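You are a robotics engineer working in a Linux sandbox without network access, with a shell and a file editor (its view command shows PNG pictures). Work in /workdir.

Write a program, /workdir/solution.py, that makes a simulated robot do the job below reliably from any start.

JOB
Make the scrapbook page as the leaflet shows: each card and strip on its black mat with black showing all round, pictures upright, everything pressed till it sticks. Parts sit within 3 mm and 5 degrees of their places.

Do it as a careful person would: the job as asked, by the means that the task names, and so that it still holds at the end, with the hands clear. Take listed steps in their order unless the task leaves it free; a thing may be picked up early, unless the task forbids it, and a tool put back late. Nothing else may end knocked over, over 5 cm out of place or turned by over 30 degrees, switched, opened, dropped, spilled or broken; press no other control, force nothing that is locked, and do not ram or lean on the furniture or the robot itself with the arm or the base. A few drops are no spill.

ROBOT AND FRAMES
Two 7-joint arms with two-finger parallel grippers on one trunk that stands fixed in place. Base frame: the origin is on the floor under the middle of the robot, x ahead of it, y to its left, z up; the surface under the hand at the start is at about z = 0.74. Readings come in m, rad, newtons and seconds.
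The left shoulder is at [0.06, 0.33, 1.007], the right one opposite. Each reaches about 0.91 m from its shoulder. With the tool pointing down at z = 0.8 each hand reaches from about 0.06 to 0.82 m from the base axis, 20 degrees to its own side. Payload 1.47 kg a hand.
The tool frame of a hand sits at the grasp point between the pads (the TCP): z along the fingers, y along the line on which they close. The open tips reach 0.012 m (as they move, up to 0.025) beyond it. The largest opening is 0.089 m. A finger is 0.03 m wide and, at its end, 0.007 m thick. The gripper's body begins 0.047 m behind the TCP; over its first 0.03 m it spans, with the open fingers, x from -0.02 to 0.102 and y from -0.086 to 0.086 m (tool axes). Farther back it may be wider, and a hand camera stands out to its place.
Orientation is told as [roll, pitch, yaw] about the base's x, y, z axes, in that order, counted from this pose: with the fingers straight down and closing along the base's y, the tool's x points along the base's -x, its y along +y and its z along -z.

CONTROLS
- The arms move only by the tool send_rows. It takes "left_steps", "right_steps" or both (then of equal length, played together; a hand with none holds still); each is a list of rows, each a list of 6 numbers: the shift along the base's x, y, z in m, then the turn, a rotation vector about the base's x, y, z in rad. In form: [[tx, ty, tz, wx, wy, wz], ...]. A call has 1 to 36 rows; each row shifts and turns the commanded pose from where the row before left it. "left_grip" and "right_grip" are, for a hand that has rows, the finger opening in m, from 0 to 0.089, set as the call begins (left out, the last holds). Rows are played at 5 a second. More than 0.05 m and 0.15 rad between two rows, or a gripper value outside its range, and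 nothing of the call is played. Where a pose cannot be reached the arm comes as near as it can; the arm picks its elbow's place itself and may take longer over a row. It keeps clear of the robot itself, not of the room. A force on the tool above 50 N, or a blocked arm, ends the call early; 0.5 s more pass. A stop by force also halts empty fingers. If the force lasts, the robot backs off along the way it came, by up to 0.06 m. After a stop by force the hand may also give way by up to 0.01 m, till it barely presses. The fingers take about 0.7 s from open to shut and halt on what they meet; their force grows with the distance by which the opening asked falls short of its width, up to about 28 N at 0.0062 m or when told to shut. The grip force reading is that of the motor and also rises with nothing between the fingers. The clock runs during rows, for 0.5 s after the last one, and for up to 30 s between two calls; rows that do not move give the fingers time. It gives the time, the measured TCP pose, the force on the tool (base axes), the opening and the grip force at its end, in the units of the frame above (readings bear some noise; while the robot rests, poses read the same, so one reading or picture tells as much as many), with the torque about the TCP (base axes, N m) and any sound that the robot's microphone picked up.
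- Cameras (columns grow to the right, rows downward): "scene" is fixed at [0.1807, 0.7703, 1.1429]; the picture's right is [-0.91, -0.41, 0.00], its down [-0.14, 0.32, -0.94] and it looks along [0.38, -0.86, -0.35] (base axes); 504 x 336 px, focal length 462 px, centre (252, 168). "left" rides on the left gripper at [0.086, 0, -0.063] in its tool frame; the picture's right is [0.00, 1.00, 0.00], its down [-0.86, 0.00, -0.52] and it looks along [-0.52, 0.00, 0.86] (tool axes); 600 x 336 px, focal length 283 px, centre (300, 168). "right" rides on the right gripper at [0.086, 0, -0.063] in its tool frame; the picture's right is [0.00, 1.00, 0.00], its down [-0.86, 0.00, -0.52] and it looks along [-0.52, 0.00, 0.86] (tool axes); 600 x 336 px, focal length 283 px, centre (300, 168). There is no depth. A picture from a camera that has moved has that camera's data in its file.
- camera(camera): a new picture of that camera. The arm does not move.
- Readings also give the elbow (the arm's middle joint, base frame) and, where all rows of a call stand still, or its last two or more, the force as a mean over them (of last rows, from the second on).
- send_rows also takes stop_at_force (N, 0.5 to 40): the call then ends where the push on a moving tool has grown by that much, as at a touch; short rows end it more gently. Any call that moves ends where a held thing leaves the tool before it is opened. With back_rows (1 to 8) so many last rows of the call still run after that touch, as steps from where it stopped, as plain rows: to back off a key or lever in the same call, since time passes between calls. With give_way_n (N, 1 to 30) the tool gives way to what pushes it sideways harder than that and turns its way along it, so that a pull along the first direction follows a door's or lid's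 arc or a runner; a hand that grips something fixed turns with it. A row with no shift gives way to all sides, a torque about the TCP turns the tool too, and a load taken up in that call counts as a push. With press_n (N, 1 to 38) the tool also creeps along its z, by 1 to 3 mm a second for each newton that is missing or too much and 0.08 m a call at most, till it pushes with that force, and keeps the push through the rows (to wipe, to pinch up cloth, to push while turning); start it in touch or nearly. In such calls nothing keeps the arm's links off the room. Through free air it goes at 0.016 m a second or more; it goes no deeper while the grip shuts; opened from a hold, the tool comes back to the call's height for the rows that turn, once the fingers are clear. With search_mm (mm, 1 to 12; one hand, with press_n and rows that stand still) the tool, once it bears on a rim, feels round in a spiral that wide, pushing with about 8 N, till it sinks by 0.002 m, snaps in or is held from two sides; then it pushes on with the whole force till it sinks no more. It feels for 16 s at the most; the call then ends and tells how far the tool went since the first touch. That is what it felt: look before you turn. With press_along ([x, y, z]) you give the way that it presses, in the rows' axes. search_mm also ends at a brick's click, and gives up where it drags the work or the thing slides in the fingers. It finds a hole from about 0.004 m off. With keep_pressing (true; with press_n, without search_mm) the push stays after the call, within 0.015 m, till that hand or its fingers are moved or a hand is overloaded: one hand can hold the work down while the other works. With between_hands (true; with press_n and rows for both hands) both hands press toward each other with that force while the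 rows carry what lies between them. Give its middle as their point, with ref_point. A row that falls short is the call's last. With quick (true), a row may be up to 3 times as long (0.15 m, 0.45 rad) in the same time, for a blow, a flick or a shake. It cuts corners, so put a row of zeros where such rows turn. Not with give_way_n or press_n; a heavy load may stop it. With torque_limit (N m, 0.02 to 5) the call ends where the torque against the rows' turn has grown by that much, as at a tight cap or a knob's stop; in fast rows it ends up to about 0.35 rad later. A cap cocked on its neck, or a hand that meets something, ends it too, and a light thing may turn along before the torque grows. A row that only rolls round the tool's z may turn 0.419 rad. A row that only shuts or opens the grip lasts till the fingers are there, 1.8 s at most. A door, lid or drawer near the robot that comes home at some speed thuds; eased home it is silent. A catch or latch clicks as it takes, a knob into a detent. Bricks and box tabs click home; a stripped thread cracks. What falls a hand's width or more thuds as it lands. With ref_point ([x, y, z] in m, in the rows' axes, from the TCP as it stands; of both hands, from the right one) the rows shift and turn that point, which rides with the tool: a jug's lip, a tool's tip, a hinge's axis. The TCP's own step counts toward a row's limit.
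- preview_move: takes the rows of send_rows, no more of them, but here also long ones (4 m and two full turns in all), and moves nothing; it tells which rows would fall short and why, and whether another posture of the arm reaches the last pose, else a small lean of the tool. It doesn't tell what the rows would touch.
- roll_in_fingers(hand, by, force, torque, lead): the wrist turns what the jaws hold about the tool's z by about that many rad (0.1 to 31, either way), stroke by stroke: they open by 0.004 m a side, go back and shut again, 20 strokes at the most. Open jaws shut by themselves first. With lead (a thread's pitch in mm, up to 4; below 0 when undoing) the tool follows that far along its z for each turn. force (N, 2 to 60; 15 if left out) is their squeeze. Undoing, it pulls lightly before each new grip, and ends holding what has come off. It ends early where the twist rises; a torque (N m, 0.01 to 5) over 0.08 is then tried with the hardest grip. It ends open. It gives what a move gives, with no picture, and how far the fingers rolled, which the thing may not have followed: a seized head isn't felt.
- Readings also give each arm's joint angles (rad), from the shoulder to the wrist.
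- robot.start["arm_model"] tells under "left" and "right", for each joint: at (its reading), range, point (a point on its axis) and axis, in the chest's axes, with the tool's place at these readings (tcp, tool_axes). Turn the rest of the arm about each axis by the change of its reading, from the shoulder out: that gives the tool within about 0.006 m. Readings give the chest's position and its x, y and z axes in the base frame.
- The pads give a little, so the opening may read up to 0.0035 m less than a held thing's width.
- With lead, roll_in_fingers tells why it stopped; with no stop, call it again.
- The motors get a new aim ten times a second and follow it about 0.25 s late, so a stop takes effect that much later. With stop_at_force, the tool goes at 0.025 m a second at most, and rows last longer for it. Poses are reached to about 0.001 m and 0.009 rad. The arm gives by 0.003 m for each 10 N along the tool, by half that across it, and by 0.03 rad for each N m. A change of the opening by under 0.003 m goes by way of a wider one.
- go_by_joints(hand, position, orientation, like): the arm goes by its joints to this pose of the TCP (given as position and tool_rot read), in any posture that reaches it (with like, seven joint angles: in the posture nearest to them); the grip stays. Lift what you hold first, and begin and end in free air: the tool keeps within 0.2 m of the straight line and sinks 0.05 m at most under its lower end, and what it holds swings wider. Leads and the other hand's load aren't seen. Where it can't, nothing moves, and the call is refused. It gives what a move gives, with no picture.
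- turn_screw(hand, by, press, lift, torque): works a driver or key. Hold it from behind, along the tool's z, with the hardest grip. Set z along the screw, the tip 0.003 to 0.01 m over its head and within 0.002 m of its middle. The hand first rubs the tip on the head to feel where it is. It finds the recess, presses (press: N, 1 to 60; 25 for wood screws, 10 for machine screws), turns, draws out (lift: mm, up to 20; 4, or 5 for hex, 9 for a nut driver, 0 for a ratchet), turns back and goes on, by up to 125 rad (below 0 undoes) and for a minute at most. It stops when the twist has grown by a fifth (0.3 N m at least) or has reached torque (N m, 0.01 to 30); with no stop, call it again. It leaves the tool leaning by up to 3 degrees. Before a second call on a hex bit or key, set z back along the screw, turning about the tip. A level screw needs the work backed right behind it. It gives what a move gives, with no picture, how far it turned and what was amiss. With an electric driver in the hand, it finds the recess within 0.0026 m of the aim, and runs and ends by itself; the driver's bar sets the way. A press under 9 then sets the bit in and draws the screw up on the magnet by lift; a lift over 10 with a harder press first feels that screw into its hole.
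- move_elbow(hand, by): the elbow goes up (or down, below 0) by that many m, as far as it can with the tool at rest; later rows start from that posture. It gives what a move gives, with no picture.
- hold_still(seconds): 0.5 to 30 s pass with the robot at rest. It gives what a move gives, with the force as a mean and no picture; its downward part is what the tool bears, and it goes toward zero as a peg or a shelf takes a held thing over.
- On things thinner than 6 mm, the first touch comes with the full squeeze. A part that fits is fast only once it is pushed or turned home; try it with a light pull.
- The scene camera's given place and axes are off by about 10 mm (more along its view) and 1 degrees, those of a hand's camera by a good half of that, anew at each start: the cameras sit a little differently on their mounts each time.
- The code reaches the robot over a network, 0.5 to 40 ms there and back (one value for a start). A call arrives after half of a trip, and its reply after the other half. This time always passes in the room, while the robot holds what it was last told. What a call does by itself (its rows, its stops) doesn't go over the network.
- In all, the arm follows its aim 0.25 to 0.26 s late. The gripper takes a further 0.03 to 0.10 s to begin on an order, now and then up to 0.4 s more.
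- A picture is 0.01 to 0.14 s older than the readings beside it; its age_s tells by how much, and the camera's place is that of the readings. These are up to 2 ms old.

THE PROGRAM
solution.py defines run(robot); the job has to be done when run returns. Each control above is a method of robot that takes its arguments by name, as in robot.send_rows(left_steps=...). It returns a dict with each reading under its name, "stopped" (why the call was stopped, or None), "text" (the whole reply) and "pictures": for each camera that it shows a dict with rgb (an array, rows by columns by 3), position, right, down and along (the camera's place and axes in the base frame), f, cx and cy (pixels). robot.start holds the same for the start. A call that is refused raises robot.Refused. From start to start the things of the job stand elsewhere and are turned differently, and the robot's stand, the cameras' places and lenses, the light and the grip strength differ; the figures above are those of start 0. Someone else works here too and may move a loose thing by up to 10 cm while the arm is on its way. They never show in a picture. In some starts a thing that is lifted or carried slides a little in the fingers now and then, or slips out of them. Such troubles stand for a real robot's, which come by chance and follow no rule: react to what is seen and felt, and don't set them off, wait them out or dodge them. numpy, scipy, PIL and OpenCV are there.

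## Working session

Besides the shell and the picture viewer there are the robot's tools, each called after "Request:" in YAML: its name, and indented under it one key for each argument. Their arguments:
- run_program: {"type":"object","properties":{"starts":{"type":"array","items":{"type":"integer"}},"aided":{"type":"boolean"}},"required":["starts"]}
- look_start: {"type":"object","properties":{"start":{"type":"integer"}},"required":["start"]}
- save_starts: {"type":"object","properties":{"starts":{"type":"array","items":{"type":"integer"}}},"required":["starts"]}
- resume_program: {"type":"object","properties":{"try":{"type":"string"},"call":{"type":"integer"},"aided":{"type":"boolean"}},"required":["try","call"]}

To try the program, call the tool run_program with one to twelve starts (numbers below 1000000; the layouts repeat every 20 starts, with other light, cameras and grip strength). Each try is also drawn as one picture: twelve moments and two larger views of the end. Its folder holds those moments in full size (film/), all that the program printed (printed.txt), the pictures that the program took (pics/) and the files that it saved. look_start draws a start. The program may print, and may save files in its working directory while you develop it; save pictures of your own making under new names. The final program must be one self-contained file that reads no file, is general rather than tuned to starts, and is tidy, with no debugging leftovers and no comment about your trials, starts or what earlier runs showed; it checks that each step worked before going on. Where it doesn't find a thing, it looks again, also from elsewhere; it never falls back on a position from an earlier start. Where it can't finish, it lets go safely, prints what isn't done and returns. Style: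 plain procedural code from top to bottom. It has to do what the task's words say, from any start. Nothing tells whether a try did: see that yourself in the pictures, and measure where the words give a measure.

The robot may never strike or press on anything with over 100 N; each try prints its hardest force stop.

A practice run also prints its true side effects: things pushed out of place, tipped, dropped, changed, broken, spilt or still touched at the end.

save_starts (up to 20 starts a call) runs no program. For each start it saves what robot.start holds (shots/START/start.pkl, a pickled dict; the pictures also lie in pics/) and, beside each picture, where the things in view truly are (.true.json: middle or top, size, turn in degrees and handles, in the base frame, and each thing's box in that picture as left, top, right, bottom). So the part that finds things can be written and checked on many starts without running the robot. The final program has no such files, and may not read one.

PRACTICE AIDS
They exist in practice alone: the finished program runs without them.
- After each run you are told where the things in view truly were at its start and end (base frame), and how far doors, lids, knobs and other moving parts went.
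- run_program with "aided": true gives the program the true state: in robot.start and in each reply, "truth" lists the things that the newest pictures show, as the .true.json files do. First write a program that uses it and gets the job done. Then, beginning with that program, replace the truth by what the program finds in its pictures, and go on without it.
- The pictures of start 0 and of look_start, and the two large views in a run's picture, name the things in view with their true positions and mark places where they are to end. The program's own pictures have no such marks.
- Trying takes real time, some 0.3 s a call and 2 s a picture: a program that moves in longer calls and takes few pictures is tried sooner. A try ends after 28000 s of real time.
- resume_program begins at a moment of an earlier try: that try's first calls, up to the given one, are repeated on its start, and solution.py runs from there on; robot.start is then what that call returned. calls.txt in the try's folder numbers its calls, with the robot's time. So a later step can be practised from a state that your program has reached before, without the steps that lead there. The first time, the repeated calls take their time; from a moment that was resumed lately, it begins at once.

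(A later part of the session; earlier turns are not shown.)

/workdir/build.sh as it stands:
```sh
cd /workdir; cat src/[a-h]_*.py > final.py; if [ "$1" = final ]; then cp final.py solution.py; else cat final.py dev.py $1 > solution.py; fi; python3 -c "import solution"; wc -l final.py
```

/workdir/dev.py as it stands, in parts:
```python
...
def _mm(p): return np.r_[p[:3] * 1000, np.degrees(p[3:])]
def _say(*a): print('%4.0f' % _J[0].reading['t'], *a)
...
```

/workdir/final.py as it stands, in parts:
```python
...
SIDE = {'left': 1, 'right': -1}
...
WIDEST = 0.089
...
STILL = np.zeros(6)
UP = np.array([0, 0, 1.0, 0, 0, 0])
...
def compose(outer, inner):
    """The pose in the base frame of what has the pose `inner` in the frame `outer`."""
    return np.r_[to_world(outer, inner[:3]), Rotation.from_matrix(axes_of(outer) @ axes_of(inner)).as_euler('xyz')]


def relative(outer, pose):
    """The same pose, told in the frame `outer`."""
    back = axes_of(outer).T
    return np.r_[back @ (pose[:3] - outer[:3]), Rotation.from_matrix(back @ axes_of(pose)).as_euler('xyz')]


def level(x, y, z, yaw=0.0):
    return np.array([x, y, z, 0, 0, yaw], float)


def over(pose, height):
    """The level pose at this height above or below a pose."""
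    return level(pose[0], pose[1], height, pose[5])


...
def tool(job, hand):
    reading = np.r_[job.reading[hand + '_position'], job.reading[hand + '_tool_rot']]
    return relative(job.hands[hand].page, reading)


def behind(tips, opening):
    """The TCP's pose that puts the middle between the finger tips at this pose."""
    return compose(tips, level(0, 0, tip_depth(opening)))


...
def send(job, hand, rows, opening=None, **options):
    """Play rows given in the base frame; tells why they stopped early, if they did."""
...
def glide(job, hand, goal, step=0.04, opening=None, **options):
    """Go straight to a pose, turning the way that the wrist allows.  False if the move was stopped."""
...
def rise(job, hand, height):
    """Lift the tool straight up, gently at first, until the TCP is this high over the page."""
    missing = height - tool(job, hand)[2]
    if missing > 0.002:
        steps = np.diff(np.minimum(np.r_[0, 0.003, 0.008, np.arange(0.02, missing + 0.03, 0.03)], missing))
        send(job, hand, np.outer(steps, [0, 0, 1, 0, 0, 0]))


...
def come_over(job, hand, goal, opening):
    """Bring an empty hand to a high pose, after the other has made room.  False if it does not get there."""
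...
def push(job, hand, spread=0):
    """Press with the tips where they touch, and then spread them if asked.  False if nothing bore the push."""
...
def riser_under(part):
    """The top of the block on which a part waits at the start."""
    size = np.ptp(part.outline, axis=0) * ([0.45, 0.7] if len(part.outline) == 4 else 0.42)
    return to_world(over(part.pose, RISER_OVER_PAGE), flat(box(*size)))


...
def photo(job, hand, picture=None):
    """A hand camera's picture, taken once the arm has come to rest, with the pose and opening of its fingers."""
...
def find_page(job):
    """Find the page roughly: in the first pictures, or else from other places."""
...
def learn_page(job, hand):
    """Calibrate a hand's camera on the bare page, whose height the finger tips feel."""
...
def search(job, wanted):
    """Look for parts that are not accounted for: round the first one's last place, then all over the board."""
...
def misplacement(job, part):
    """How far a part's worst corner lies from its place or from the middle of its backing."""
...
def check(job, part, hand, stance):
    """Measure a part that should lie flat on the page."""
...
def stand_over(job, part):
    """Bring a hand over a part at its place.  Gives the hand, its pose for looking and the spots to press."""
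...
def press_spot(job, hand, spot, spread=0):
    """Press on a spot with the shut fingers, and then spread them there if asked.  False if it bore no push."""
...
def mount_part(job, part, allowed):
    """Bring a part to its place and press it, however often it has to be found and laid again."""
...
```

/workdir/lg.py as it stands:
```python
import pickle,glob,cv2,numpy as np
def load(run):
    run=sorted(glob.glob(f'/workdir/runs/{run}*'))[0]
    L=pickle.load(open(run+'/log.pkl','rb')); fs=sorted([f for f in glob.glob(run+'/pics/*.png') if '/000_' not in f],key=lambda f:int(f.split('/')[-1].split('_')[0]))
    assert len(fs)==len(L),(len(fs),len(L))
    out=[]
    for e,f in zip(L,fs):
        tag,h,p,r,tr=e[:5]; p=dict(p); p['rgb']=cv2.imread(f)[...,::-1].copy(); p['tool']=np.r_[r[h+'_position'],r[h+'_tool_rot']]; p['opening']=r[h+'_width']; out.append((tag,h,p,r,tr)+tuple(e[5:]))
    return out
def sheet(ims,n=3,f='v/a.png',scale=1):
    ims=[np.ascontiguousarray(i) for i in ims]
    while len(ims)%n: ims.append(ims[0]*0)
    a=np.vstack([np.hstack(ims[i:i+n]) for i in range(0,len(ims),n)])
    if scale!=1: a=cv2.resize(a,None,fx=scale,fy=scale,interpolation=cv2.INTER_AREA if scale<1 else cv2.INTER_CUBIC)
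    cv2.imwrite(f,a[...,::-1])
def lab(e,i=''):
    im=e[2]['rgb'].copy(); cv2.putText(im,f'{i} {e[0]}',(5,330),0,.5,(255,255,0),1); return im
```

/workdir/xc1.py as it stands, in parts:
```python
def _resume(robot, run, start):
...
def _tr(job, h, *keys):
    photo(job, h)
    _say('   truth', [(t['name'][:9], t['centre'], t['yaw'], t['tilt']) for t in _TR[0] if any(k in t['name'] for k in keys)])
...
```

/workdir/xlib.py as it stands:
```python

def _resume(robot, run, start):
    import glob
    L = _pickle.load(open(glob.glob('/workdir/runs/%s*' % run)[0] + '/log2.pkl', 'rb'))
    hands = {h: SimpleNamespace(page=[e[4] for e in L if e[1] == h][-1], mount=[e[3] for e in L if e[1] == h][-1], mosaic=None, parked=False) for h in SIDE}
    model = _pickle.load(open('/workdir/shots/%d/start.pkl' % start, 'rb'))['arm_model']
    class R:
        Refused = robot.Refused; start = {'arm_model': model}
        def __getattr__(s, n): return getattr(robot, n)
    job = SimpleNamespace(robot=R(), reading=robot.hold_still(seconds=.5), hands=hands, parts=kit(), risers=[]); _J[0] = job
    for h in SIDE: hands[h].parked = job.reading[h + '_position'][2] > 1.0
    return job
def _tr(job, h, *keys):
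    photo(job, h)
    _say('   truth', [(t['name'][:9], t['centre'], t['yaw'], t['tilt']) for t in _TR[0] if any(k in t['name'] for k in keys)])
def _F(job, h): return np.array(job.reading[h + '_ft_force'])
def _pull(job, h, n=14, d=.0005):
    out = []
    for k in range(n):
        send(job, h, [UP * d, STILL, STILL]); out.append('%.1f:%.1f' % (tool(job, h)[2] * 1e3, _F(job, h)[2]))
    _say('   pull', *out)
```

Request:
resume_program:
  try: "045_start40"
  call: 517
  aided: true

```text
start 40: the program ran to its end; ended at 817 s after 27 calls; force stops 0; side effects: none; picture: runs/046_start40/film.png
truly, at the start (base frame, m): thin black strip middle [0.62, 0.185, 0.756], turned 0.0 degrees; orange pattern strip middle [0.62, 0.13, 0.756], turned 0.0 degrees; small black mat middle [0.695, -0.392, 0.756], turned -90.0 degrees; small beach print middle [0.695, -0.278, 0.756], turned -90.0 degrees; small black mat middle [0.585, -0.392, 0.756], turned -90.0 degrees; motto card middle [0.585, -0.278, 0.756], turned -90.0 degrees; small black mat middle [0.475, -0.392, 0.756], turned -90.0 degrees; small hills print middle [0.475, -0.278, 0.756], turned -90.0 degrees; broad black strip middle [0.62, 0.314, 0.756], turned 0.0 degrees; grey marbled band middle [0.62, 0.246, 0.756], turned 0.0 degrees; gold chipboard star middle [0.462, 0.145, 0.757], turned -90.0 degrees; brown chipboard compass middle [0.46, 0.215, 0.756], turned -90.0 degrees; red chipboard aeroplane middle [0.46, 0.285, 0.757], turned -90.0 degrees; polka-dot album page middle [0.58, -0.06, 0.747], turned -90.0 degrees; pink project board middle [0.58, -0.06, 0.747], turned -90.0 degrees
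truly, at the end (base frame, m): thin black strip middle [0.668, -0.06, 0.75], turned -90.0 degrees; orange pattern strip middle [0.668, -0.061, 0.754], turned -90.0 degrees; small black mat middle [0.591, -0.154, 0.75], turned -91.0 degrees; small beach print middle [0.591, 0.035, 0.754], turned -91.0 degrees; small black mat middle [0.591, 0.035, 0.75], turned -90.0 degrees; motto card middle [0.59, -0.059, 0.754], turned -90.0 degrees; small black mat middle [0.591, -0.059, 0.75], turned -90.0 degrees; small hills print middle [0.591, -0.154, 0.754], turned -91.0 degrees; broad black strip middle [0.511, -0.059, 0.75], turned -90.0 degrees; grey marbled band middle [0.511, -0.059, 0.754], turned -90.0 degrees; gold chipboard star middle [0.462, 0.145, 0.757], turned -90.0 degrees; brown chipboard compass middle [0.46, 0.215, 0.756], turned -90.0 degrees; red chipboard aeroplane middle [0.46, 0.285, 0.757], turned -90.0 degrees; polka-dot album page middle [0.581, -0.06, 0.747], turned -90.0 degrees; pink project board middle [0.58, -0.06, 0.747], turned -90.0 degrees; scrapbook page leaflet middle [0.896, -0.152, 0.873], turned -83.0 degrees
 789 [ 86.2  69.3  32.    0.2   0.  -89.8] [-0.7 -0.5  1.4] 0.0001 22.4
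 790    truth [('thin blac', [0.668, -0.06, 0.75], -90.0, 0), ('orange pa', [0.668, -0.061, 0.754], -90.0, 0), ('broad bla', [0.511, -0.059, 0.75], -90.0, 0)]
 792 [ 86.2  69.4  32.    0.2   0.  -89.8] [-0.61, -0.53, 1.12] 0.0001
 793 [ 86.2  69.3  32.1   0.2   0.1 -89.8] [0.04, -0.1, 0.57] 0.0001
 794    truth [('thin blac', [0.668, -0.06, 0.75], -90.0, 0), ('orange pa', [0.668, -0.061, 0.754], -90.0, 0), ('broad bla', [0.511, -0.059, 0.75], -90.0, 0)]
 796 [ 86.3  69.1  33.3   0.2   0.1 -89.8] [0.1, 0.05, 0.0] 0.0001
 797 [ 86.3  69.1  33.3   0.2   0.1 -89.8] [-0.31, 0.0, 0.24] 0.0001
 799 [ 86.3  69.2  34.4   0.2   0.1 -89.8] [-0.05, 0.06, -0.03] 0.0001
 800    truth [('thin blac', [0.668, -0.06, 0.75], -90.0, 0), ('orange pa', [0.668, -0.061, 0.754], -90.0, 0), ('broad bla', [0.511, -0.059, 0.75], -90.0, 0)]
 802 [ 86.3  69.2  34.4   0.2   0.1 -89.8] [-0.1, -0.26, 0.05] 0.0001
 803 [ 86.2  69.3  35.    0.2   0.1 -89.8] [0.01, 0.2, 0.02] 0.0001
 805 [ 86.2  69.3  35.    0.2   0.1 -89.8] [-0.15, -0.21, -0.07] 0.0001
 806    truth [('thin blac', [0.668, -0.06, 0.75], -90.0, 0), ('orange pa', [0.668, -0.061, 0.754], -90.0, 0), ('broad bla', [0.511, -0.059, 0.75], -90.0, 0)]
 807 [ 87.1  69.9  38.2   0.2   0.1 -89.8] [0.03, -0.06, 0.01] 0.0001
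 809 [ 87.   69.8  41.3   0.2   0.1 -89.8] [-0.23, -0.07, 0.18] 0.0001
 810 [ 87.   69.6  44.3   0.2   0.1 -89.8] [-0.15, -0.15, -0.08] 0.0001
 811    truth [('thin blac', [0.668, -0.06, 0.75], -90.0, 0), ('orange pa', [0.668, -0.061, 0.754], -90.0, 0), ('broad bla', [0.511, -0.059, 0.75], -90.0, 0)]
 813 [ 86.5  69.5  47.9   0.2   0.1 -89.8] [-0.07, 0.28, 0.12] 0.0001
 814 [ 86.5  69.4  50.8   0.2   0.1 -89.8] [-0.01, 0.22, 0.19] 0.0001
 816 [ 86.2  69.5  53.1   0.2   0.1 -89.8] [-0.04, -0.17, 0.05] 0.0001
 817    truth [('thin blac', [0.668, -0.06, 0.75], -90.0, 0), ('orange pa', [0.668, -0.061, 0.754], -90.0, 0), ('broad bla', [0.511, -0.059, 0.75], -90.0, 0)]
```

```bash
cd /workdir && cat xlib.py > xc1.py && cat >> xc1.py <<'EOF'
def _mf(job, h): return np.array(job.reading.get(h + '_mean force', job.reading[h + '_ft_force']))
def run(robot):
    job = _resume(robot, '045_start40', 0); h = 'right'
    _say(_mm(tool(job, h)), _mf(job, h), job.reading[h + '_width'], job.reading[h + '_finger_force']); _tr(job, h, 'orange')
    for k in range(4):
        job.reading = robot.hold_still(seconds=3); _say(_mm(tool(job, h)), np.round(_mf(job, h), 2).tolist(), job.reading[h + '_width'])
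        _tr(job, h, 'orange')
EOF
sh build.sh xc1.py
```

```text
1168 final.py
```

Request:
resume_program:
  try: "045_start40"
  call: 518
  aided: true

```text
start 40: the program ran to its end; ended at 810 s after 15 calls; force stops 0; side effects: none; picture: runs/047_start40/film.png
truly, at the start (base frame, m): thin black strip middle [0.62, 0.185, 0.756], turned 0.0 degrees; orange pattern strip middle [0.62, 0.13, 0.756], turned 0.0 degrees; small black mat middle [0.695, -0.392, 0.756], turned -90.0 degrees; small beach print middle [0.695, -0.278, 0.756], turned -90.0 degrees; small black mat middle [0.585, -0.392, 0.756], turned -90.0 degrees; motto card middle [0.585, -0.278, 0.756], turned -90.0 degrees; small black mat middle [0.475, -0.392, 0.756], turned -90.0 degrees; small hills print middle [0.475, -0.278, 0.756], turned -90.0 degrees; broad black strip middle [0.62, 0.314, 0.756], turned 0.0 degrees; grey marbled band middle [0.62, 0.246, 0.756], turned 0.0 degrees; gold chipboard star middle [0.462, 0.145, 0.757], turned -90.0 degrees; brown chipboard compass middle [0.46, 0.215, 0.756], turned -90.0 degrees; red chipboard aeroplane middle [0.46, 0.285, 0.757], turned -90.0 degrees; polka-dot album page middle [0.58, -0.06, 0.747], turned -90.0 degrees; pink project board middle [0.58, -0.06, 0.747], turned -90.0 degrees
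truly, at the end (base frame, m): thin black strip middle [0.668, -0.06, 0.75], turned -90.0 degrees; orange pattern strip middle [0.668, -0.061, 0.754], turned -90.0 degrees; small black mat middle [0.591, -0.154, 0.75], turned -91.0 degrees; small beach print middle [0.591, 0.035, 0.754], turned -91.0 degrees; small black mat middle [0.591, 0.035, 0.75], turned -90.0 degrees; motto card middle [0.59, -0.06, 0.754], turned -90.0 degrees; small black mat middle [0.591, -0.059, 0.75], turned -90.0 degrees; small hills print middle [0.591, -0.154, 0.754], turned -91.0 degrees; broad black strip middle [0.511, -0.059, 0.75], turned -90.0 degrees; grey marbled band middle [0.511, -0.059, 0.754], turned -90.0 degrees; gold chipboard star middle [0.462, 0.145, 0.757], turned -90.0 degrees; brown chipboard compass middle [0.46, 0.215, 0.756], turned -90.0 degrees; polka-dot album page middle [0.581, -0.06, 0.747], turned -90.0 degrees; pink project board middle [0.58, -0.06, 0.747], turned -90.0 degrees; scrapbook page leaflet middle [0.896, -0.152, 0.873], turned -83.0 degrees
 790 [ 86.   69.4  52.5   0.2   0.1 -89.8] [-0.3 -0.   0.1] 0.0001 22.4
 792    truth [('orange pa', [0.668, -0.061, 0.754], -90.0, 0)]
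 795 [ 86.   69.5  52.5   0.2   0.1 -89.8] [-0.14, -0.02, 0.02] 0.0001
 796    truth [('orange pa', [0.668, -0.061, 0.754], -90.0, 0)]
 800 [ 86.   69.4  52.5   0.2   0.1 -89.8] [-0.1, 0.06, -0.1] 0.0001
 801    truth [('orange pa', [0.668, -0.061, 0.754], -90.0, 0)]
 804 [ 86.   69.5  52.5   0.2   0.1 -89.8] [0.0, 0.15, -0.15] 0.0001
 805    truth [('orange pa', [0.668, -0.061, 0.754], -90.0, 0)]
 809 [ 86.   69.5  52.5   0.2   0.1 -89.8] [0.06, -0.09, 0.0] 0.0001
 810    truth [('orange pa', [0.668, -0.061, 0.754], -90.0, 0)]
```

Request:
resume_program:
  try: "045_start40"
  call: 525
  aided: true

```text
start 40: the program ran to its end; ended at 821 s after 15 calls; force stops 0; side effects: none; picture: runs/048_start40/film.png
truly, at the start (base frame, m): thin black strip middle [0.62, 0.185, 0.756], turned 0.0 degrees; orange pattern strip middle [0.62, 0.13, 0.756], turned 0.0 degrees; small black mat middle [0.695, -0.392, 0.756], turned -90.0 degrees; small beach print middle [0.695, -0.278, 0.756], turned -90.0 degrees; small black mat middle [0.585, -0.392, 0.756], turned -90.0 degrees; motto card middle [0.585, -0.278, 0.756], turned -90.0 degrees; small black mat middle [0.475, -0.392, 0.756], turned -90.0 degrees; small hills print middle [0.475, -0.278, 0.756], turned -90.0 degrees; broad black strip middle [0.62, 0.314, 0.756], turned 0.0 degrees; grey marbled band middle [0.62, 0.246, 0.756], turned 0.0 degrees; gold chipboard star middle [0.462, 0.145, 0.757], turned -90.0 degrees; brown chipboard compass middle [0.46, 0.215, 0.756], turned -90.0 degrees; red chipboard aeroplane middle [0.46, 0.285, 0.757], turned -90.0 degrees; polka-dot album page middle [0.58, -0.06, 0.747], turned -90.0 degrees; pink project board middle [0.58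, -0.06, 0.747], turned -90.0 degrees
truly, at the end (base frame, m): thin black strip middle [0.668, -0.06, 0.75], turned -90.0 degrees; orange pattern strip middle [0.668, -0.061, 0.754], turned -90.0 degrees; small black mat middle [0.591, -0.154, 0.75], turned -91.0 degrees; small beach print middle [0.591, 0.035, 0.754], turned -91.0 degrees; small black mat middle [0.591, 0.035, 0.75], turned -90.0 degrees; motto card middle [0.59, -0.06, 0.754], turned -90.0 degrees; small black mat middle [0.591, -0.059, 0.75], turned -90.0 degrees; small hills print middle [0.591, -0.154, 0.754], turned -91.0 degrees; broad black strip middle [0.511, -0.059, 0.75], turned -90.0 degrees; grey marbled band middle [0.511, -0.059, 0.754], turned -90.0 degrees; gold chipboard star middle [0.462, 0.145, 0.757], turned -90.0 degrees; brown chipboard compass middle [0.46, 0.215, 0.756], turned -90.0 degrees; polka-dot album page middle [0.581, -0.06, 0.747], turned -90.0 degrees; pink project board middle [0.58, -0.06, 0.747], turned -90.0 degrees; scrapbook page leaflet middle [0.896, -0.152, 0.873], turned -83.0 degrees
 802 [ 86.3 -71.1  52.4   0.2   0.3 -89.7] [-0.3 -0.   0.1] 0.0001 22.4
 803    truth [('orange pa', [0.668, -0.061, 0.754], -90.0, 0)]
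 806 [ 86.3 -71.1  52.4   0.2   0.3 -89.7] [-0.14, -0.02, 0.02] 0.0001
 807    truth [('orange pa', [0.668, -0.061, 0.754], -90.0, 0)]
 811 [ 86.3 -71.2  52.4   0.2   0.3 -89.7] [-0.1, 0.06, -0.1] 0.0001
 812    truth [('orange pa', [0.668, -0.061, 0.754], -90.0, 0)]
 815 [ 86.3 -71.1  52.4   0.2   0.3 -89.7] [0.0, 0.15, -0.15] 0.0001
 816    truth [('orange pa', [0.668, -0.061, 0.754], -90.0, 0)]
 820 [ 86.3 -71.1  52.4   0.2   0.3 -89.7] [0.06, -0.09, 0.0] 0.0001
 821    truth [('orange pa', [0.668, -0.061, 0.754], -90.0, 0)]
```

Request:
resume_program:
  try: "045_start40"
  call: 531
  aided: true

```text
start 40: the program ran to its end; ended at 828 s after 15 calls; force stops 0; side effects: none; picture: runs/049_start40/film.png
truly, at the start (base frame, m): thin black strip middle [0.62, 0.185, 0.756], turned 0.0 degrees; orange pattern strip middle [0.62, 0.13, 0.756], turned 0.0 degrees; small black mat middle [0.695, -0.392, 0.756], turned -90.0 degrees; small beach print middle [0.695, -0.278, 0.756], turned -90.0 degrees; small black mat middle [0.585, -0.392, 0.756], turned -90.0 degrees; motto card middle [0.585, -0.278, 0.756], turned -90.0 degrees; small black mat middle [0.475, -0.392, 0.756], turned -90.0 degrees; small hills print middle [0.475, -0.278, 0.756], turned -90.0 degrees; broad black strip middle [0.62, 0.314, 0.756], turned 0.0 degrees; grey marbled band middle [0.62, 0.246, 0.756], turned 0.0 degrees; gold chipboard star middle [0.462, 0.145, 0.757], turned -90.0 degrees; brown chipboard compass middle [0.46, 0.215, 0.756], turned -90.0 degrees; red chipboard aeroplane middle [0.46, 0.285, 0.757], turned -90.0 degrees; polka-dot album page middle [0.58, -0.06, 0.747], turned -90.0 degrees; pink project board middle [0.58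, -0.06, 0.747], turned -90.0 degrees
truly, at the end (base frame, m): thin black strip middle [0.668, -0.06, 0.75], turned -90.0 degrees; orange pattern strip middle [0.668, -0.061, 0.754], turned -90.0 degrees; small black mat middle [0.591, -0.154, 0.75], turned -91.0 degrees; small beach print middle [0.591, 0.035, 0.754], turned -91.0 degrees; small black mat middle [0.591, 0.035, 0.75], turned -90.0 degrees; motto card middle [0.59, -0.06, 0.754], turned -90.0 degrees; small black mat middle [0.591, -0.059, 0.75], turned -90.0 degrees; small hills print middle [0.591, -0.154, 0.754], turned -91.0 degrees; broad black strip middle [0.511, -0.059, 0.75], turned -90.0 degrees; grey marbled band middle [0.511, -0.059, 0.754], turned -90.0 degrees; gold chipboard star middle [0.462, 0.145, 0.757], turned -90.0 degrees; brown chipboard compass middle [0.46, 0.215, 0.756], turned -90.0 degrees; polka-dot album page middle [0.581, -0.06, 0.747], turned -90.0 degrees; pink project board middle [0.58, -0.06, 0.747], turned -90.0 degrees; scrapbook page leaflet middle [0.896, -0.152, 0.873], turned -83.0 degrees
 809 [ 84.6  33.5  88.5  -0.1   0.6 -89.6] [ 0.1 -0.2  0.1] 0.0888 0.1
 810    truth [('orange pa', [0.668, -0.061, 0.754], -90.0, 0)]
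 814 [ 84.6  33.5  88.4  -0.1   0.5 -89.6] [-0.06, 0.01, 0.0] 0.0888
 815    truth [('orange pa', [0.668, -0.061, 0.754], -90.0, 0)]
 818 [ 84.7  33.5  88.4  -0.1   0.5 -89.6] [-0.01, 0.01, -0.11] 0.0888
 819    truth [('orange pa', [0.668, -0.061, 0.754], -90.0, 0)]
 823 [ 84.6  33.5  88.4  -0.1   0.5 -89.6] [-0.04, 0.06, -0.11] 0.0888
 824    truth [('orange pa', [0.668, -0.061, 0.754], -90.0, 0)]
 827 [ 84.7  33.5  88.4  -0.1   0.5 -89.6] [0.04, -0.05, -0.07] 0.0888
 828    truth [('orange pa', [0.668, -0.061, 0.754], -90.0, 0)]
```

```bash
cd /workdir && cat > xc2.py <<'EOF'

def _setup(job):
    find_page(job); [learn_page(job, h) for h in SIDE]; search(job, job.parts); job.risers = [riser_under(p) for p in job.parts if p.seen]
def _tz(job, h, part):
    r = job.robot.camera(camera=h); _TR[0] = r.get('truth'); key = part.name.split()[0]
    c = [t for t in _TR[0] if key in t['name']]
    return c and (c[0]['centre'], c[0]['yaw'], c[0]['tilt'])
def make_page(job):
    global PRESS_FORCE
    _setup(job)
    for k in (10, 4, 9): mount_part(job, job.parts[k], .0025)
    for F in (30, 15):
      for part in (job.parts[10], job.parts[9]):
        n = 0; events = 0
        while n < 40:
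            PRESS_FORCE = F
            h, stance, spots = stand_over(job, part); spot = spots[n % len(spots)]
            ok = press_spot(job, h, spot); t = _tz(job, h, part); n += 1
            if not t or t[0][2] > .748 + part.base + .006 or t[2]:
                events += 1; _say('RES EVENT', part.name, F, n, ok, t, _mm(tool(job, h)))
                for k in range(3):
                    job.reading = job.robot.hold_still(seconds=5); _say('RES   later', _tz(job, h, part), job.reading[h + '_ft_force'])
                PRESS_FORCE = 15
                for spread in (0, .012, .024):
                    press_spot(job, h, spot, spread); t = _tz(job, h, part); _say('RES   after', spread, t)
                    if t and t[0][2] < .748 + part.base + .004: break
            if n % 8 == 0 or not t or t[2]:
                PRESS_FORCE = 15; check(job, part, h, stance)
                if not part.seen or misplacement(job, part) > .003: _say('RES remount'); mount_part(job, part, .0025)
        _say('RES', part.name, F, 'events', events, 'of', n)
EOF
sh build.sh xc2.py
```

```text
1168 final.py
```

Request:
run_program:
  starts: [41,52]
  aided: true

```text
start 41: the program ran to its end; ended at 2312 s after 1600 calls; force stops 1, the hardest at 50 N; side effects: lay plane is still touched; picture: runs/050_start41/film.png
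truly, at the start (base frame, m): thin black strip middle [0.42, 0.135, 0.756], turned 0.0 degrees; orange pattern strip middle [0.42, 0.08, 0.756], turned 0.0 degrees; small black mat middle [0.495, -0.442, 0.756], turned -90.0 degrees; small beach print middle [0.495, -0.328, 0.756], turned -90.0 degrees; small black mat middle [0.385, -0.442, 0.756], turned -90.0 degrees; motto card middle [0.385, -0.328, 0.756], turned -90.0 degrees; small black mat middle [0.275, -0.442, 0.756], turned -90.0 degrees; small hills print middle [0.275, -0.328, 0.756], turned -90.0 degrees; broad black strip middle [0.42, 0.264, 0.756], turned 0.0 degrees; grey marbled band middle [0.42, 0.196, 0.756], turned 0.0 degrees; gold chipboard star middle [0.262, 0.095, 0.757], turned -90.0 degrees; brown chipboard compass middle [0.26, 0.165, 0.756], turned -90.0 degrees; red chipboard aeroplane middle [0.26, 0.235, 0.757], turned -90.0 degrees; polka-dot album page middle [0.38, -0.11, 0.747], turned -90.0 degrees; pink project board middle [0.38, -0.11, 0.747], turned -90.0 degrees; scrapbook page leaflet middle [0.712, -0.187, 0.873], turned -88.0 degrees
truly, at the end (base frame, m): thin black strip middle [0.47, -0.108, 0.75], turned -90.0 degrees; orange pattern strip middle [0.46, -0.108, 0.754], turned -92.0 degrees; small black mat middle [0.498, -0.441, 0.756], turned -90.0 degrees; small beach print middle [0.498, -0.327, 0.756], turned -90.0 degrees; small black mat middle [0.388, -0.441, 0.756], turned -90.0 degrees; motto card middle [0.388, -0.327, 0.756], turned -90.0 degrees; small black mat middle [0.278, -0.441, 0.756], turned -90.0 degrees; small hills print middle [0.278, -0.327, 0.756], turned -90.0 degrees; broad black strip middle [0.422, 0.265, 0.756], turned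 0.0 degrees; grey marbled band middle [0.422, 0.197, 0.756], turned 0.0 degrees; gold chipboard star middle [0.264, 0.096, 0.757], turned -90.0 degrees; brown chipboard compass middle [0.262, 0.166, 0.756], turned -90.0 degrees; red chipboard aeroplane middle [0.237, -0.516, 1.029], turned 17.0 degrees
Not done: left mat, middle mat, right mat, broad black strip, beach print, motto card, hills print, grey band, aeroplane, compass, star

start 52: the program ran to its end; ended at 2484 s after 1780 calls; force stops 0; side effects: none; picture: runs/050_start52/film.png
truly, at the start (base frame, m): thin black strip middle [0.52, 0.185, 0.756], turned 0.0 degrees; orange pattern strip middle [0.52, 0.13, 0.756], turned 0.0 degrees; small black mat middle [0.595, -0.392, 0.756], turned -90.0 degrees; small beach print middle [0.595, -0.278, 0.756], turned -90.0 degrees; small black mat middle [0.485, -0.392, 0.756], turned -90.0 degrees; motto card middle [0.485, -0.278, 0.756], turned -90.0 degrees; small black mat middle [0.375, -0.392, 0.756], turned -90.0 degrees; small hills print middle [0.375, -0.278, 0.756], turned -90.0 degrees; broad black strip middle [0.52, 0.314, 0.756], turned 0.0 degrees; grey marbled band middle [0.52, 0.246, 0.756], turned 0.0 degrees; gold chipboard star middle [0.362, 0.145, 0.757], turned -90.0 degrees; brown chipboard compass middle [0.36, 0.215, 0.756], turned -90.0 degrees; red chipboard aeroplane middle [0.36, 0.285, 0.757], turned -90.0 degrees; polka-dot album page middle [0.48, -0.06, 0.747], turned -90.0 degrees; pink project board middle [0.48, -0.06, 0.747], turned -90.0 degrees; scrapbook page leaflet middle [0.81, -0.024, 0.873], turned -92.0 degrees
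truly, at the end (base frame, m): thin black strip middle [0.57, -0.057, 0.75], turned -90.0 degrees; orange pattern strip middle [0.57, -0.057, 0.754], turned -90.0 degrees; small black mat middle [0.6, -0.39, 0.756], turned -90.0 degrees; small beach print middle [0.599, -0.276, 0.756], turned -90.0 degrees; small black mat middle [0.49, -0.39, 0.756], turned -90.0 degrees; motto card middle [0.489, -0.276, 0.756], turned -90.0 degrees; small black mat middle [0.38, -0.39, 0.756], turned -90.0 degrees; small hills print middle [0.379, -0.276, 0.756], turned -90.0 degrees; broad black strip middle [0.523, 0.316, 0.756], turned 0.0 degrees; grey marbled band middle [0.523, 0.248, 0.756], turned 0.0 degrees; red chipboard aeroplane middle [0.613, -0.171, 0.75], turned -92.0 degrees
Not done: left mat, middle mat, right mat, broad black strip, beach print, motto card, hills print, grey band, compass, star
```

```bash
cd /workdir && for d in runs/050_*; do echo $d; grep -n -E "RES|STOP|SOUND|FAIL|Stopped" $d/out.txt | cut -c1-200 | head -70; done
```

```text
runs/050_start41
165: 785 RES aeroplane 30 events 0 of 40
256:1234 RES orange strip 30 events 0 of 40
261:1258 RES EVENT aeroplane 15 2 True ([0.507, -0.217, 0.76], -86.0, 58) [ 125.5 -114.2   50.     0.6    0.   -90.2]
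262:1263 RES   later ([0.507, -0.217, 0.76], -86.0, 58) [-0.3, -0.1, -0.3]
263:1269 RES   later ([0.507, -0.217, 0.76], -86.0, 57) [-0.1, 0.0, 0.0]
264:1274 RES   later ([0.507, -0.217, 0.76], -86.0, 57) [0.5, 0.0, 0.4]
267:1284 RES   after 0 ([0.497, -0.214, 0.753], -65.0, 10)
270:1297 RES   after 0.012 ([0.497, -0.214, 0.753], -64.0, 10)
273:1310 RES   after 0.024 ([0.496, -0.214, 0.753], -64.0, 10)
277:1314 RES remount
281:1334  PICK FAILED 0.0886 0.0 None
331:1560 RES EVENT aeroplane 15 13 True ([0.509, -0.217, 0.76], -88.0, 56) [ 127.8 -114.9   49.1   -0.5    0.    90.8]
332:1565 RES   later ([0.509, -0.217, 0.76], -89.0, 55) [0.3, -0.6, -0.3]
333:1571 RES   later ([0.513, -0.216, 0.76], -70.0, 49) [0.2, -1.2, -0.4]
334:1576 RES   later ([0.513, -0.216, 0.76], -71.0, 50) [-0.6, -0.2, 0.0]
337:1587 RES   after 0 ([0.516, -0.222, 0.75], -81.0, 0)
346:1620 RES remount
366:1698 RES EVENT aeroplane 15 18 True ([0.51, -0.218, 0.76], -87.0, 54) [ 127.4 -115.5   49.1   -0.5   -0.1   88.7]
367:1704 RES   later ([0.51, -0.218, 0.76], -89.0, 53) [0.0, -0.2, -0.9]
368:1709 RES   later ([0.51, -0.218, 0.76], -88.0, 53) [0.0, -0.2, 1.3]
369:1714 RES   later ([0.51, -0.218, 0.76], -88.0, 53) [0.5, 0.1, -0.9]
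371:1717 RES   after 0 ([0.502, -0.214, 0.752], -71.0, 8)
374:1730 RES   after 0.012 ([0.5, -0.214, 0.752], -69.0, 9)
377:1743 RES   after 0.024 ([0.496, -0.214, 0.753], -66.0, 10)
381:1750 RES remount
385:1777  PICK FAILED 0.0887 0.2 None
445:2025 RES EVENT aeroplane 15 29 True ([0.508, -0.217, 0.76], -85.0, 58) [ 126.7 -114.8   49.7   -0.3    0.    90.8]
446:2031 RES   later ([0.508, -0.217, 0.76], -86.0, 59) [0.0, 0.3, 0.0]
447:2036 RES   later ([0.508, -0.217, 0.76], -86.0, 59) [0.7, -0.6, 0.9]
448:2042 RES   later ([0.508, -0.217, 0.76], -86.0, 59) [0.0, 0.0, 0.3]
450:2048    STOP stopped in row 4 (right hand): the force on the tool passed  [ 126.8 -114.8   32.5    0.2   -0.5   90.6]
452:2050 RES   after 0 ([0.496, -0.213, 0.777], -79.0, 4)
455:2063 RES   after 0.012 ([0.491, -0.214, 0.777], -79.0, 4)
458:2076 RES   after 0.024 ([0.485, -0.213, 0.776], -78.0, 4)
462:2082 RES remount
476:Stopped: the aeroplane is nowhere to be seen
runs/050_start52
159: 795 RES EVENT aeroplane 30 24 True ([0.61, -0.174, 0.77], -88.0, 15) [ 128.  -115.    50.1    1.3    0.3  -90. ]
160: 801 RES   later ([0.61, -0.174, 0.77], -88.0, 14) [-0.4, 0.4, -0.1]
161: 806 RES   later ([0.61, -0.174, 0.77], -88.0, 14) [0.1, 0.4, -0.5]
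162: 812 RES   later ([0.61, -0.174, 0.77], -88.0, 14) [-0.4, 0.5, -0.2]
165: 822 RES   after 0 ([0.611, -0.173, 0.75], -89.0, 0)
204: 997 RES aeroplane 30 events 1 of 40
295:1460 RES orange strip 30 events 0 of 40
328:1624 RES EVENT aeroplane 15 15 True ([0.614, -0.172, 0.771], -89.0, 9) [ 129.8 -114.6   50.9    0.6    0.2  -90.2]
329:1629 RES   later ([0.614, -0.172, 0.771], -89.0, 10) [-0.4, 0.0, -0.5]
330:1635 RES   later ([0.614, -0.172, 0.771], -88.0, 10) [-0.5, -1.2, 0.5]
331:1640 RES   later ([0.614, -0.172, 0.771], -88.0, 10) [-0.2, -0.4, 0.1]
334:1650 RES   after 0 ([0.613, -0.171, 0.75], -89.0, 0)
341:1675 RES EVENT aeroplane 15 17 True ([0.613, -0.171, 0.77], -89.0, 0) [ 129.4 -113.9   48.8    0.5    0.1  -88.8]
342:1681 RES   later ([0.613, -0.172, 0.769], -90.0, 0) [0.1, 0.4, 0.0]
343:1686 RES   later ([0.613, -0.172, 0.769], -91.0, 1) [-0.6, 0.2, 0.3]
344:1692 RES   later ([0.613, -0.172, 0.77], -92.0, 0) [0.3, -0.1, -0.2]
347:1702 RES   after 0 ([0.614, -0.172, 0.77], -93.0, 1)
350:1714 RES   after 0.012 ([0.613, -0.172, 0.75], -92.0, 0)
367:1788 RES remount
419:2018 RES aeroplane 15 events 2 of 40
510:2474 RES orange strip 15 events 0 of 40
```

```bash
cd /workdir && cat > xc3.py <<'EOF'

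def _setup(job):
    find_page(job); [learn_page(job, h) for h in SIDE]; search(job, job.parts); job.risers = [riser_under(p) for p in job.parts if p.seen]
def _tz(job, h, part):
    r = job.robot.camera(camera=h); _TR[0] = r.get('truth'); key = part.name.split()[0]
    c = [t for t in _TR[0] if key in t['name']]
    return c and (c[0]['centre'], c[0]['yaw'], c[0]['tilt'])
def _ps(job, h, spot, op):
    glide(job, h, behind(spot, op) + UP * .005, opening=op)
    glide(job, h, behind(spot, op) - UP * .004, .001, stop_at_force=2); ok = push(job, h); rise(job, h, spot[2] + .045); return ok
def make_page(job):
    _setup(job); rng = np.random.default_rng(int(job.hands['left'].mount[0] * 1e7) % 1000)
    part = job.parts[10]; mount_part(job, part, .0025); h = 'right'
    V = [(-90, 0), (0, 0), (-90, .012), (-45, 0)]; N = [0] * 4; E = [0] * 4
    try:
      for block in range(20):
        k = (block + 1) % 4; turn, op = V[k]
        for n in range(10):
            spot = compose(over(part.pose, 0), level(*rng.uniform(-.001, .001, 2), part.thickness, np.radians(turn)))
            if n == 0: come_over(job, h, over(spot, .08), op)
            ok = _ps(job, h, spot, op); t = _tz(job, h, part); N[k] += 1
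            if not t or t[0][2] > .748 + .006 or t[2]:
                E[k] += 1; _say('RES EVENT', V[k], n, ok, t, _mm(relative(part.pose, tool(job, h))))
                photo(job, h); send(job, h, [STILL] * 5, .04); photo(job, h); t = _tz(job, h, part); _say('RES   opened', t, '#%d' % (len(_LOG) - 1))
                for a in range(3):
                    if t and t[0][2] > .757:
                        send(job, h, [UP * .03, UP * .03] + [[0, .04, 0, 0, 0, 0], [0, -.04, 0, 0, 0, 0]] * 0 + [UP * -.03, UP * -.03, STILL, STILL], WIDEST * (a % 2), quick=True); t = _tz(job, h, part); _say('RES   shaken', t)
                break
        check(job, part, h, spot)
        if not part.seen or misplacement(job, part) > .003: _say('RES remount'); mount_part(job, part, .0025)
    finally: _say('RES', V, N, E)
EOF
sh build.sh xc3.py
```

```text
1168 final.py
```

Request:
run_program:
  starts: [41,52,61,55]
  aided: true

```text
start 41: the program ran to its end; ended at 482 s after 284 calls; force stops 0; side effects: lay plane is still touched; picture: runs/051_start41/film.png
truly, at the start (base frame, m): thin black strip middle [0.42, 0.135, 0.756], turned 0.0 degrees; orange pattern strip middle [0.42, 0.08, 0.756], turned 0.0 degrees; small black mat middle [0.495, -0.442, 0.756], turned -90.0 degrees; small beach print middle [0.495, -0.328, 0.756], turned -90.0 degrees; small black mat middle [0.385, -0.442, 0.756], turned -90.0 degrees; motto card middle [0.385, -0.328, 0.756], turned -90.0 degrees; small black mat middle [0.275, -0.442, 0.756], turned -90.0 degrees; small hills print middle [0.275, -0.328, 0.756], turned -90.0 degrees; broad black strip middle [0.42, 0.264, 0.756], turned 0.0 degrees; grey marbled band middle [0.42, 0.196, 0.756], turned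 0.0 degrees; gold chipboard star middle [0.262, 0.095, 0.757], turned -90.0 degrees; brown chipboard compass middle [0.26, 0.165, 0.756], turned -90.0 degrees; red chipboard aeroplane middle [0.26, 0.235, 0.757], turned -90.0 degrees; polka-dot album page middle [0.38, -0.11, 0.747], turned -90.0 degrees; pink project board middle [0.38, -0.11, 0.747], turned -90.0 degrees; scrapbook page leaflet middle [0.712, -0.187, 0.873], turned -88.0 degrees
truly, at the end (base frame, m): thin black strip middle [0.42, 0.135, 0.756], turned 0.0 degrees; orange pattern strip middle [0.42, 0.08, 0.756], turned 0.0 degrees; small black mat middle [0.495, -0.442, 0.756], turned -90.0 degrees; small beach print middle [0.495, -0.328, 0.756], turned -90.0 degrees; small black mat middle [0.385, -0.442, 0.756], turned -90.0 degrees; motto card middle [0.385, -0.328, 0.756], turned -90.0 degrees; small black mat middle [0.275, -0.442, 0.756], turned -90.0 degrees; small hills print middle [0.275, -0.328, 0.756], turned -90.0 degrees; broad black strip middle [0.42, 0.264, 0.756], turned 0.0 degrees; grey marbled band middle [0.42, 0.196, 0.756], turned 0.0 degrees; gold chipboard star middle [0.262, 0.095, 0.757], turned -90.0 degrees; brown chipboard compass middle [0.26, 0.165, 0.756], turned -90.0 degrees; red chipboard aeroplane middle [0.32, -0.518, 1.043], turned -96.0 degrees
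Not done: left mat, middle mat, right mat, broad black strip, thin black strip, beach print, motto card, hills print, grey band, orange strip, aeroplane, compass, star

start 52: the program ran to its end; ended at 1750 s after 1204 calls; force stops 0; side effects: lay plane is still touched; picture: runs/051_start52/film.png
truly, at the start (base frame, m): thin black strip middle [0.52, 0.185, 0.756], turned 0.0 degrees; orange pattern strip middle [0.52, 0.13, 0.756], turned 0.0 degrees; small black mat middle [0.595, -0.392, 0.756], turned -90.0 degrees; small beach print middle [0.595, -0.278, 0.756], turned -90.0 degrees; small black mat middle [0.485, -0.392, 0.756], turned -90.0 degrees; motto card middle [0.485, -0.278, 0.756], turned -90.0 degrees; small black mat middle [0.375, -0.392, 0.756], turned -90.0 degrees; small hills print middle [0.375, -0.278, 0.756], turned -90.0 degrees; broad black strip middle [0.52, 0.314, 0.756], turned 0.0 degrees; grey marbled band middle [0.52, 0.246, 0.756], turned 0.0 degrees; gold chipboard star middle [0.362, 0.145, 0.757], turned -90.0 degrees; brown chipboard compass middle [0.36, 0.215, 0.756], turned -90.0 degrees; red chipboard aeroplane middle [0.36, 0.285, 0.757], turned -90.0 degrees; polka-dot album page middle [0.48, -0.06, 0.747], turned -90.0 degrees; pink project board middle [0.48, -0.06, 0.747], turned -90.0 degrees; scrapbook page leaflet middle [0.81, -0.024, 0.873], turned -92.0 degrees
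truly, at the end (base frame, m): thin black strip middle [0.521, 0.186, 0.756], turned 0.0 degrees; orange pattern strip middle [0.522, 0.131, 0.756], turned 0.0 degrees; small black mat middle [0.598, -0.391, 0.756], turned -90.0 degrees; small beach print middle [0.597, -0.277, 0.756], turned -90.0 degrees; small black mat middle [0.488, -0.391, 0.756], turned -90.0 degrees; motto card middle [0.487, -0.277, 0.756], turned -90.0 degrees; small black mat middle [0.378, -0.391, 0.756], turned -90.0 degrees; small hills print middle [0.377, -0.277, 0.756], turned -90.0 degrees; broad black strip middle [0.521, 0.315, 0.756], turned 0.0 degrees; grey marbled band middle [0.521, 0.247, 0.756], turned 0.0 degrees; gold chipboard star middle [0.363, 0.146, 0.757], turned -90.0 degrees; brown chipboard compass middle [0.361, 0.216, 0.756], turned -90.0 degrees; red chipboard aeroplane middle [0.233, -0.47, 1.045], turned -99.0 degrees
Not done: left mat, middle mat, right mat, broad black strip, thin black strip, beach print, motto card, hills print, grey band, orange strip, aeroplane, compass, star

start 61: the program ran to its end; ended at 996 s after 649 calls; force stops 0; side effects: lay plane is still touched; picture: runs/051_start61/film.png
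truly, at the start (base frame, m): thin black strip middle [0.42, 0.135, 0.756], turned 0.0 degrees; orange pattern strip middle [0.42, 0.08, 0.756], turned 0.0 degrees; small black mat middle [0.495, -0.442, 0.756], turned -90.0 degrees; small beach print middle [0.495, -0.328, 0.756], turned -90.0 degrees; small black mat middle [0.385, -0.442, 0.756], turned -90.0 degrees; motto card middle [0.385, -0.328, 0.756], turned -90.0 degrees; small black mat middle [0.275, -0.442, 0.756], turned -90.0 degrees; small hills print middle [0.275, -0.328, 0.756], turned -90.0 degrees; broad black strip middle [0.42, 0.264, 0.756], turned 0.0 degrees; grey marbled band middle [0.42, 0.196, 0.756], turned 0.0 degrees; gold chipboard star middle [0.262, 0.095, 0.757], turned -90.0 degrees; brown chipboard compass middle [0.26, 0.165, 0.756], turned -90.0 degrees; red chipboard aeroplane middle [0.26, 0.235, 0.757], turned -90.0 degrees; polka-dot album page middle [0.38, -0.11, 0.747], turned -90.0 degrees; pink project board middle [0.38, -0.11, 0.747], turned -90.0 degrees; scrapbook page leaflet middle [0.712, -0.187, 0.873], turned -88.0 degrees
truly, at the end (base frame, m): thin black strip middle [0.42, 0.135, 0.756], turned 0.0 degrees; orange pattern strip middle [0.42, 0.08, 0.756], turned 0.0 degrees; small black mat middle [0.496, -0.442, 0.756], turned -90.0 degrees; small beach print middle [0.496, -0.328, 0.756], turned -90.0 degrees; small black mat middle [0.386, -0.442, 0.756], turned -90.0 degrees; motto card middle [0.386, -0.328, 0.756], turned -90.0 degrees; small black mat middle [0.276, -0.442, 0.756], turned -90.0 degrees; small hills print middle [0.276, -0.328, 0.756], turned -90.0 degrees; broad black strip middle [0.42, 0.264, 0.756], turned 0.0 degrees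; grey marbled band middle [0.42, 0.196, 0.756], turned 0.0 degrees; gold chipboard star middle [0.262, 0.095, 0.757], turned -90.0 degrees; brown chipboard compass middle [0.26, 0.165, 0.756], turned -90.0 degrees; red chipboard aeroplane middle [0.235, -0.52, 1.045], turned -81.0 degrees
Not done: left mat, middle mat, right mat, broad black strip, thin black strip, beach print, motto card, hills print, grey band, orange strip, aeroplane, compass, star

start 55: the program ran to its end; ended at 400 s after 212 calls; force stops 0; side effects: lay plane is still touched; picture: runs/051_start55/film.png
truly, at the start (base frame, m): thin black strip middle [0.52, 0.235, 0.756], turned 0.0 degrees; orange pattern strip middle [0.52, 0.18, 0.756], turned 0.0 degrees; small black mat middle [0.595, -0.342, 0.756], turned -90.0 degrees; small beach print middle [0.595, -0.228, 0.756], turned -90.0 degrees; small black mat middle [0.485, -0.342, 0.756], turned -90.0 degrees; motto card middle [0.485, -0.228, 0.756], turned -90.0 degrees; small black mat middle [0.375, -0.342, 0.756], turned -90.0 degrees; small hills print middle [0.375, -0.228, 0.756], turned -90.0 degrees; broad black strip middle [0.52, 0.364, 0.756], turned 0.0 degrees; grey marbled band middle [0.52, 0.296, 0.756], turned 0.0 degrees; gold chipboard star middle [0.362, 0.195, 0.757], turned -90.0 degrees; brown chipboard compass middle [0.36, 0.265, 0.756], turned -90.0 degrees; red chipboard aeroplane middle [0.36, 0.335, 0.757], turned -90.0 degrees; polka-dot album page middle [0.48, -0.01, 0.747], turned -90.0 degrees; pink project board middle [0.48, -0.01, 0.747], turned -90.0 degrees; scrapbook page leaflet middle [0.783, -0.106, 0.873], turned -93.0 degrees
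truly, at the end (base frame, m): thin black strip middle [0.52, 0.235, 0.756], turned 0.0 degrees; orange pattern strip middle [0.52, 0.18, 0.756], turned 0.0 degrees; small black mat middle [0.595, -0.342, 0.756], turned -90.0 degrees; small beach print middle [0.595, -0.228, 0.756], turned -90.0 degrees; small black mat middle [0.485, -0.342, 0.756], turned -90.0 degrees; motto card middle [0.485, -0.228, 0.756], turned -90.0 degrees; small black mat middle [0.375, -0.342, 0.756], turned -90.0 degrees; small hills print middle [0.375, -0.228, 0.756], turned -90.0 degrees; broad black strip middle [0.52, 0.364, 0.756], turned 0.0 degrees; grey marbled band middle [0.52, 0.296, 0.756], turned 0.0 degrees; gold chipboard star middle [0.362, 0.195, 0.757], turned -90.0 degrees; brown chipboard compass middle [0.36, 0.265, 0.756], turned -90.0 degrees; red chipboard aeroplane middle [0.326, -0.419, 1.045], turned 143.0 degrees
Not done: left mat, middle mat, right mat, broad black strip, thin black strip, beach print, motto card, hills print, grey band, orange strip, aeroplane, compass, star
```

```bash
cd /workdir; for d in runs/051_*; do echo $d; grep -n -E "RES|STOP|SOUND|FAIL|Stopped" $d/out.txt | cut -c1-200 | head -50; done
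```

```text
runs/051_start41
51: 328 RES EVENT (-90, 0.012) 5 True ([0.509, -0.224, 0.769], -90.0, 12) [ -0.2  -1.   50.2   0.3   0.2 -90. ]
52: 332 RES   opened ([0.524, -0.224, 0.77], -90.0, 12) #18
53: 334 RES   shaken ([0.503, -0.225, 0.77], -91.0, 12)
54: 336 RES   shaken ([0.548, -0.224, 0.781], -91.0, 12)
55: 337 RES   shaken ([0.502, -0.222, 0.769], -91.0, 13)
59: 342 RES remount
61: 476 RES [(-90, 0), (0, 0), (-90, 0.012), (-45, 0)] [0, 10, 6, 0] [0, 0, 1, 0]
62:Stopped: the aeroplane is nowhere to be seen
runs/051_start52
121: 856 RES EVENT (-90, 0) 3 True ([0.613, -0.166, 0.76], -97.0, 59) [  2.5   1.8  51.3   0.8   0.3 -90.1]
122: 860 RES   opened ([0.622, -0.163, 0.75], -113.0, 0) #24
125: 863 RES remount
228:1582 RES EVENT (-90, 0) 2 True ([0.61, -0.173, 0.769], -90.0, 8) [ -0.1   1.   49.1   0.8   0.2 -90.1]
229:1586 RES   opened ([0.589, -0.173, 0.769], -90.0, 8) #39
230:1588 RES   shaken ([0.608, -0.173, 0.77], -90.0, 9)
231:1590 RES   shaken ([0.562, -0.173, 0.782], -91.0, 8)
232:1591 RES   shaken ([0.61, -0.172, 0.77], -92.0, 8)
236:1598 RES remount
237:1745 RES [(-90, 0), (0, 0), (-90, 0.012), (-45, 0)] [27, 40, 40, 40] [2, 0, 0, 0]
238:Stopped: the aeroplane is nowhere to be seen
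runs/051_start55
43: 237 RES EVENT (0, 0) 0 True ([0.609, -0.125, 0.771], -92.0, 1) [ 0.6 -0.1 49.6  0.3 -0.6 -0.1]
44: 242 RES   opened ([0.61, -0.104, 0.771], -92.0, 1) #20
45: 243 RES   shaken ([0.609, -0.125, 0.77], -92.0, 1)
46: 245 RES   shaken ([0.61, -0.078, 0.782], -92.0, 1)
47: 247 RES   shaken ([0.609, -0.124, 0.771], -92.0, 1)
51: 253 RES remount
52: 395 RES [(-90, 0), (0, 0), (-90, 0.012), (-45, 0)] [0, 1, 0, 0] [0, 1, 0, 0]
53:Stopped: the aeroplane is nowhere to be seen
runs/051_start61
118: 828 RES EVENT (-90, 0) 0 True ([0.509, -0.223, 0.771], -90.0, 1) [  0.7  -0.2  49.9   0.8   0.3 -90. ]
119: 833 RES   opened ([0.489, -0.223, 0.77], -90.0, 2) #24
120: 834 RES   shaken ([0.509, -0.224, 0.771], -90.0, 1)
121: 836 RES   shaken ([0.464, -0.223, 0.781], -90.0, 2)
122: 838 RES   shaken ([0.509, -0.223, 0.772], -91.0, 1)
126: 844 RES remount
127: 990 RES [(-90, 0), (0, 0), (-90, 0.012), (-45, 0)] [11, 20, 20, 20] [1, 0, 0, 0]
128:Stopped: the aeroplane is nowhere to be seen
```

```bash
cd /workdir && cat l2.py; ls runs/051_start55/pics | tail -12; ls runs/051_start41/pics | tail -22 | head -12; python3 -c "
import pickle
L=pickle.load(open('runs/051_start55/log2.pkl','rb'))
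for t in L[20][5]:
    if 'aero' in t['name']: print(t)
"
```

```text
import pickle,glob,cv2,numpy as np,sys
from lg import sheet
from final import *
np.set_printoptions(precision=1,suppress=True,linewidth=170)
def mm(p): return None if p is None else np.r_[p[:3]*1000,np.degrees(p[3:])]
def load2(run):
    run=sorted(glob.glob(f'/workdir/runs/{run}*'))[0]
    L=pickle.load(open(run+'/log2.pkl','rb')); fs=sorted([f for f in glob.glob(run+'/pics/*.png') if '/000_' not in f],key=lambda f:int(f.split('/')[-1].split('_')[0]))
    assert len(fs)==len(L),(len(fs),len(L))
    return [SimpleNamespace(tag=e[0],hand=e[1],pic=dict(e[2],rgb=cv2.imread(f)[...,::-1].copy()),mount=e[3],page=e[4],truth=e[5],t=e[6]) for e,f in zip(L,fs)]
def pview(e,page=None):
    v=make_view(e.pic,e.mount); pg=e.page if page is None else page
    v.origin,v.axes=(v.origin-pg[:3])@axes_of(pg),axes_of(pg).T@v.axes; return v
def draw(v,part,p,im=None,col=(255,255,0)):
    im=v.rgb.copy() if im is None else im
    cv2.polylines(im,[np.int32(project(v,to_world(p,flat(part.outline,part.thickness)))*16)],True,col,1,cv2.LINE_AA,4); return im
K={p.name.split()[0]:p for p in kit()}
if __name__=='__main__':
    L=load2(sys.argv[1]); ims=[]
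    for i in map(int,sys.argv[2:]):
        im=np.clip(L[i].pic['rgb']*1.25,0,255).astype('u1'); cv2.putText(im,f'{i} {L[i].tag} {L[i].hand} {L[i].t:.0f}',(5,330),0,.6,(255,255,0),1); ims.append(im)
    sheet(ims,3,scale=.8 if len(ims)>3 else 1)
def tpose(e,part,near):
    pg=[t for t in e.truth if 'album' in t['name']]; key='small black mat' if part.name.endswith(' mat') else part.name.split()[0]
    ps=[level(*t['centre'][:2],t['centre'][2]-part.thickness/2,np.radians(t['yaw'])+QUARTER) for t in e.truth if key in t['name']]
    ps=[relative(e.page,p) for p in ps]
    return min(ps,key=lambda p:np.linalg.norm(p[:2]-np.array(near[:2])))
def crop(v,part,p,others=(),gain=2.5,size=500):
    px=project(v,to_world(p,flat(part.outline,part.thickness))); px=np.clip(px,0,[599,335]); c=(px.min(0)+px.max(0))/2; h=np.ptp(px,axis=0).max()/2+18; s=size/(2*h)
    M=np.array([[s,0,size/2-s*c[0]],[0,s,size/2-s*c[1]]]); im=cv2.warpAffine(np.clip(v.rgb*float(gain),0,255).astype('u1'),M,(size,size),flags=cv2.INTER_CUBIC)
    for q,col in zip((p,)+tuple(others),((255,255,0),(0,255,255),(255,0,255))):
        if q is None: continue
        pts=project(v,to_world(q,flat(part.outline,part.thickness)))@M[:,:2].T+M[:,2]
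        for a in pts: cv2.circle(im,tuple(map(int,a)),3,col,1)
    return im,M
219_right.json
219_right.png
225_left.json
225_left.png
230_right.json
230_right.png
236_left.json
236_left.png
241_right.json
241_right.png
246_right.json
246_right.png
270_left.json
270_left.png
275_right.json
275_right.png
281_left.json
281_left.png
286_right.json
286_right.png
291_right.json
291_right.png
295_right.json
295_right.png
{'name': 'red chipboard aeroplane', 'centre': [0.61, -0.104, 0.771], 'size': [0.042, 0.039, 0.005], 'yaw': -92.0, 'tilt': 1, 'foot_top_z': [0.768, 0.774]}
```

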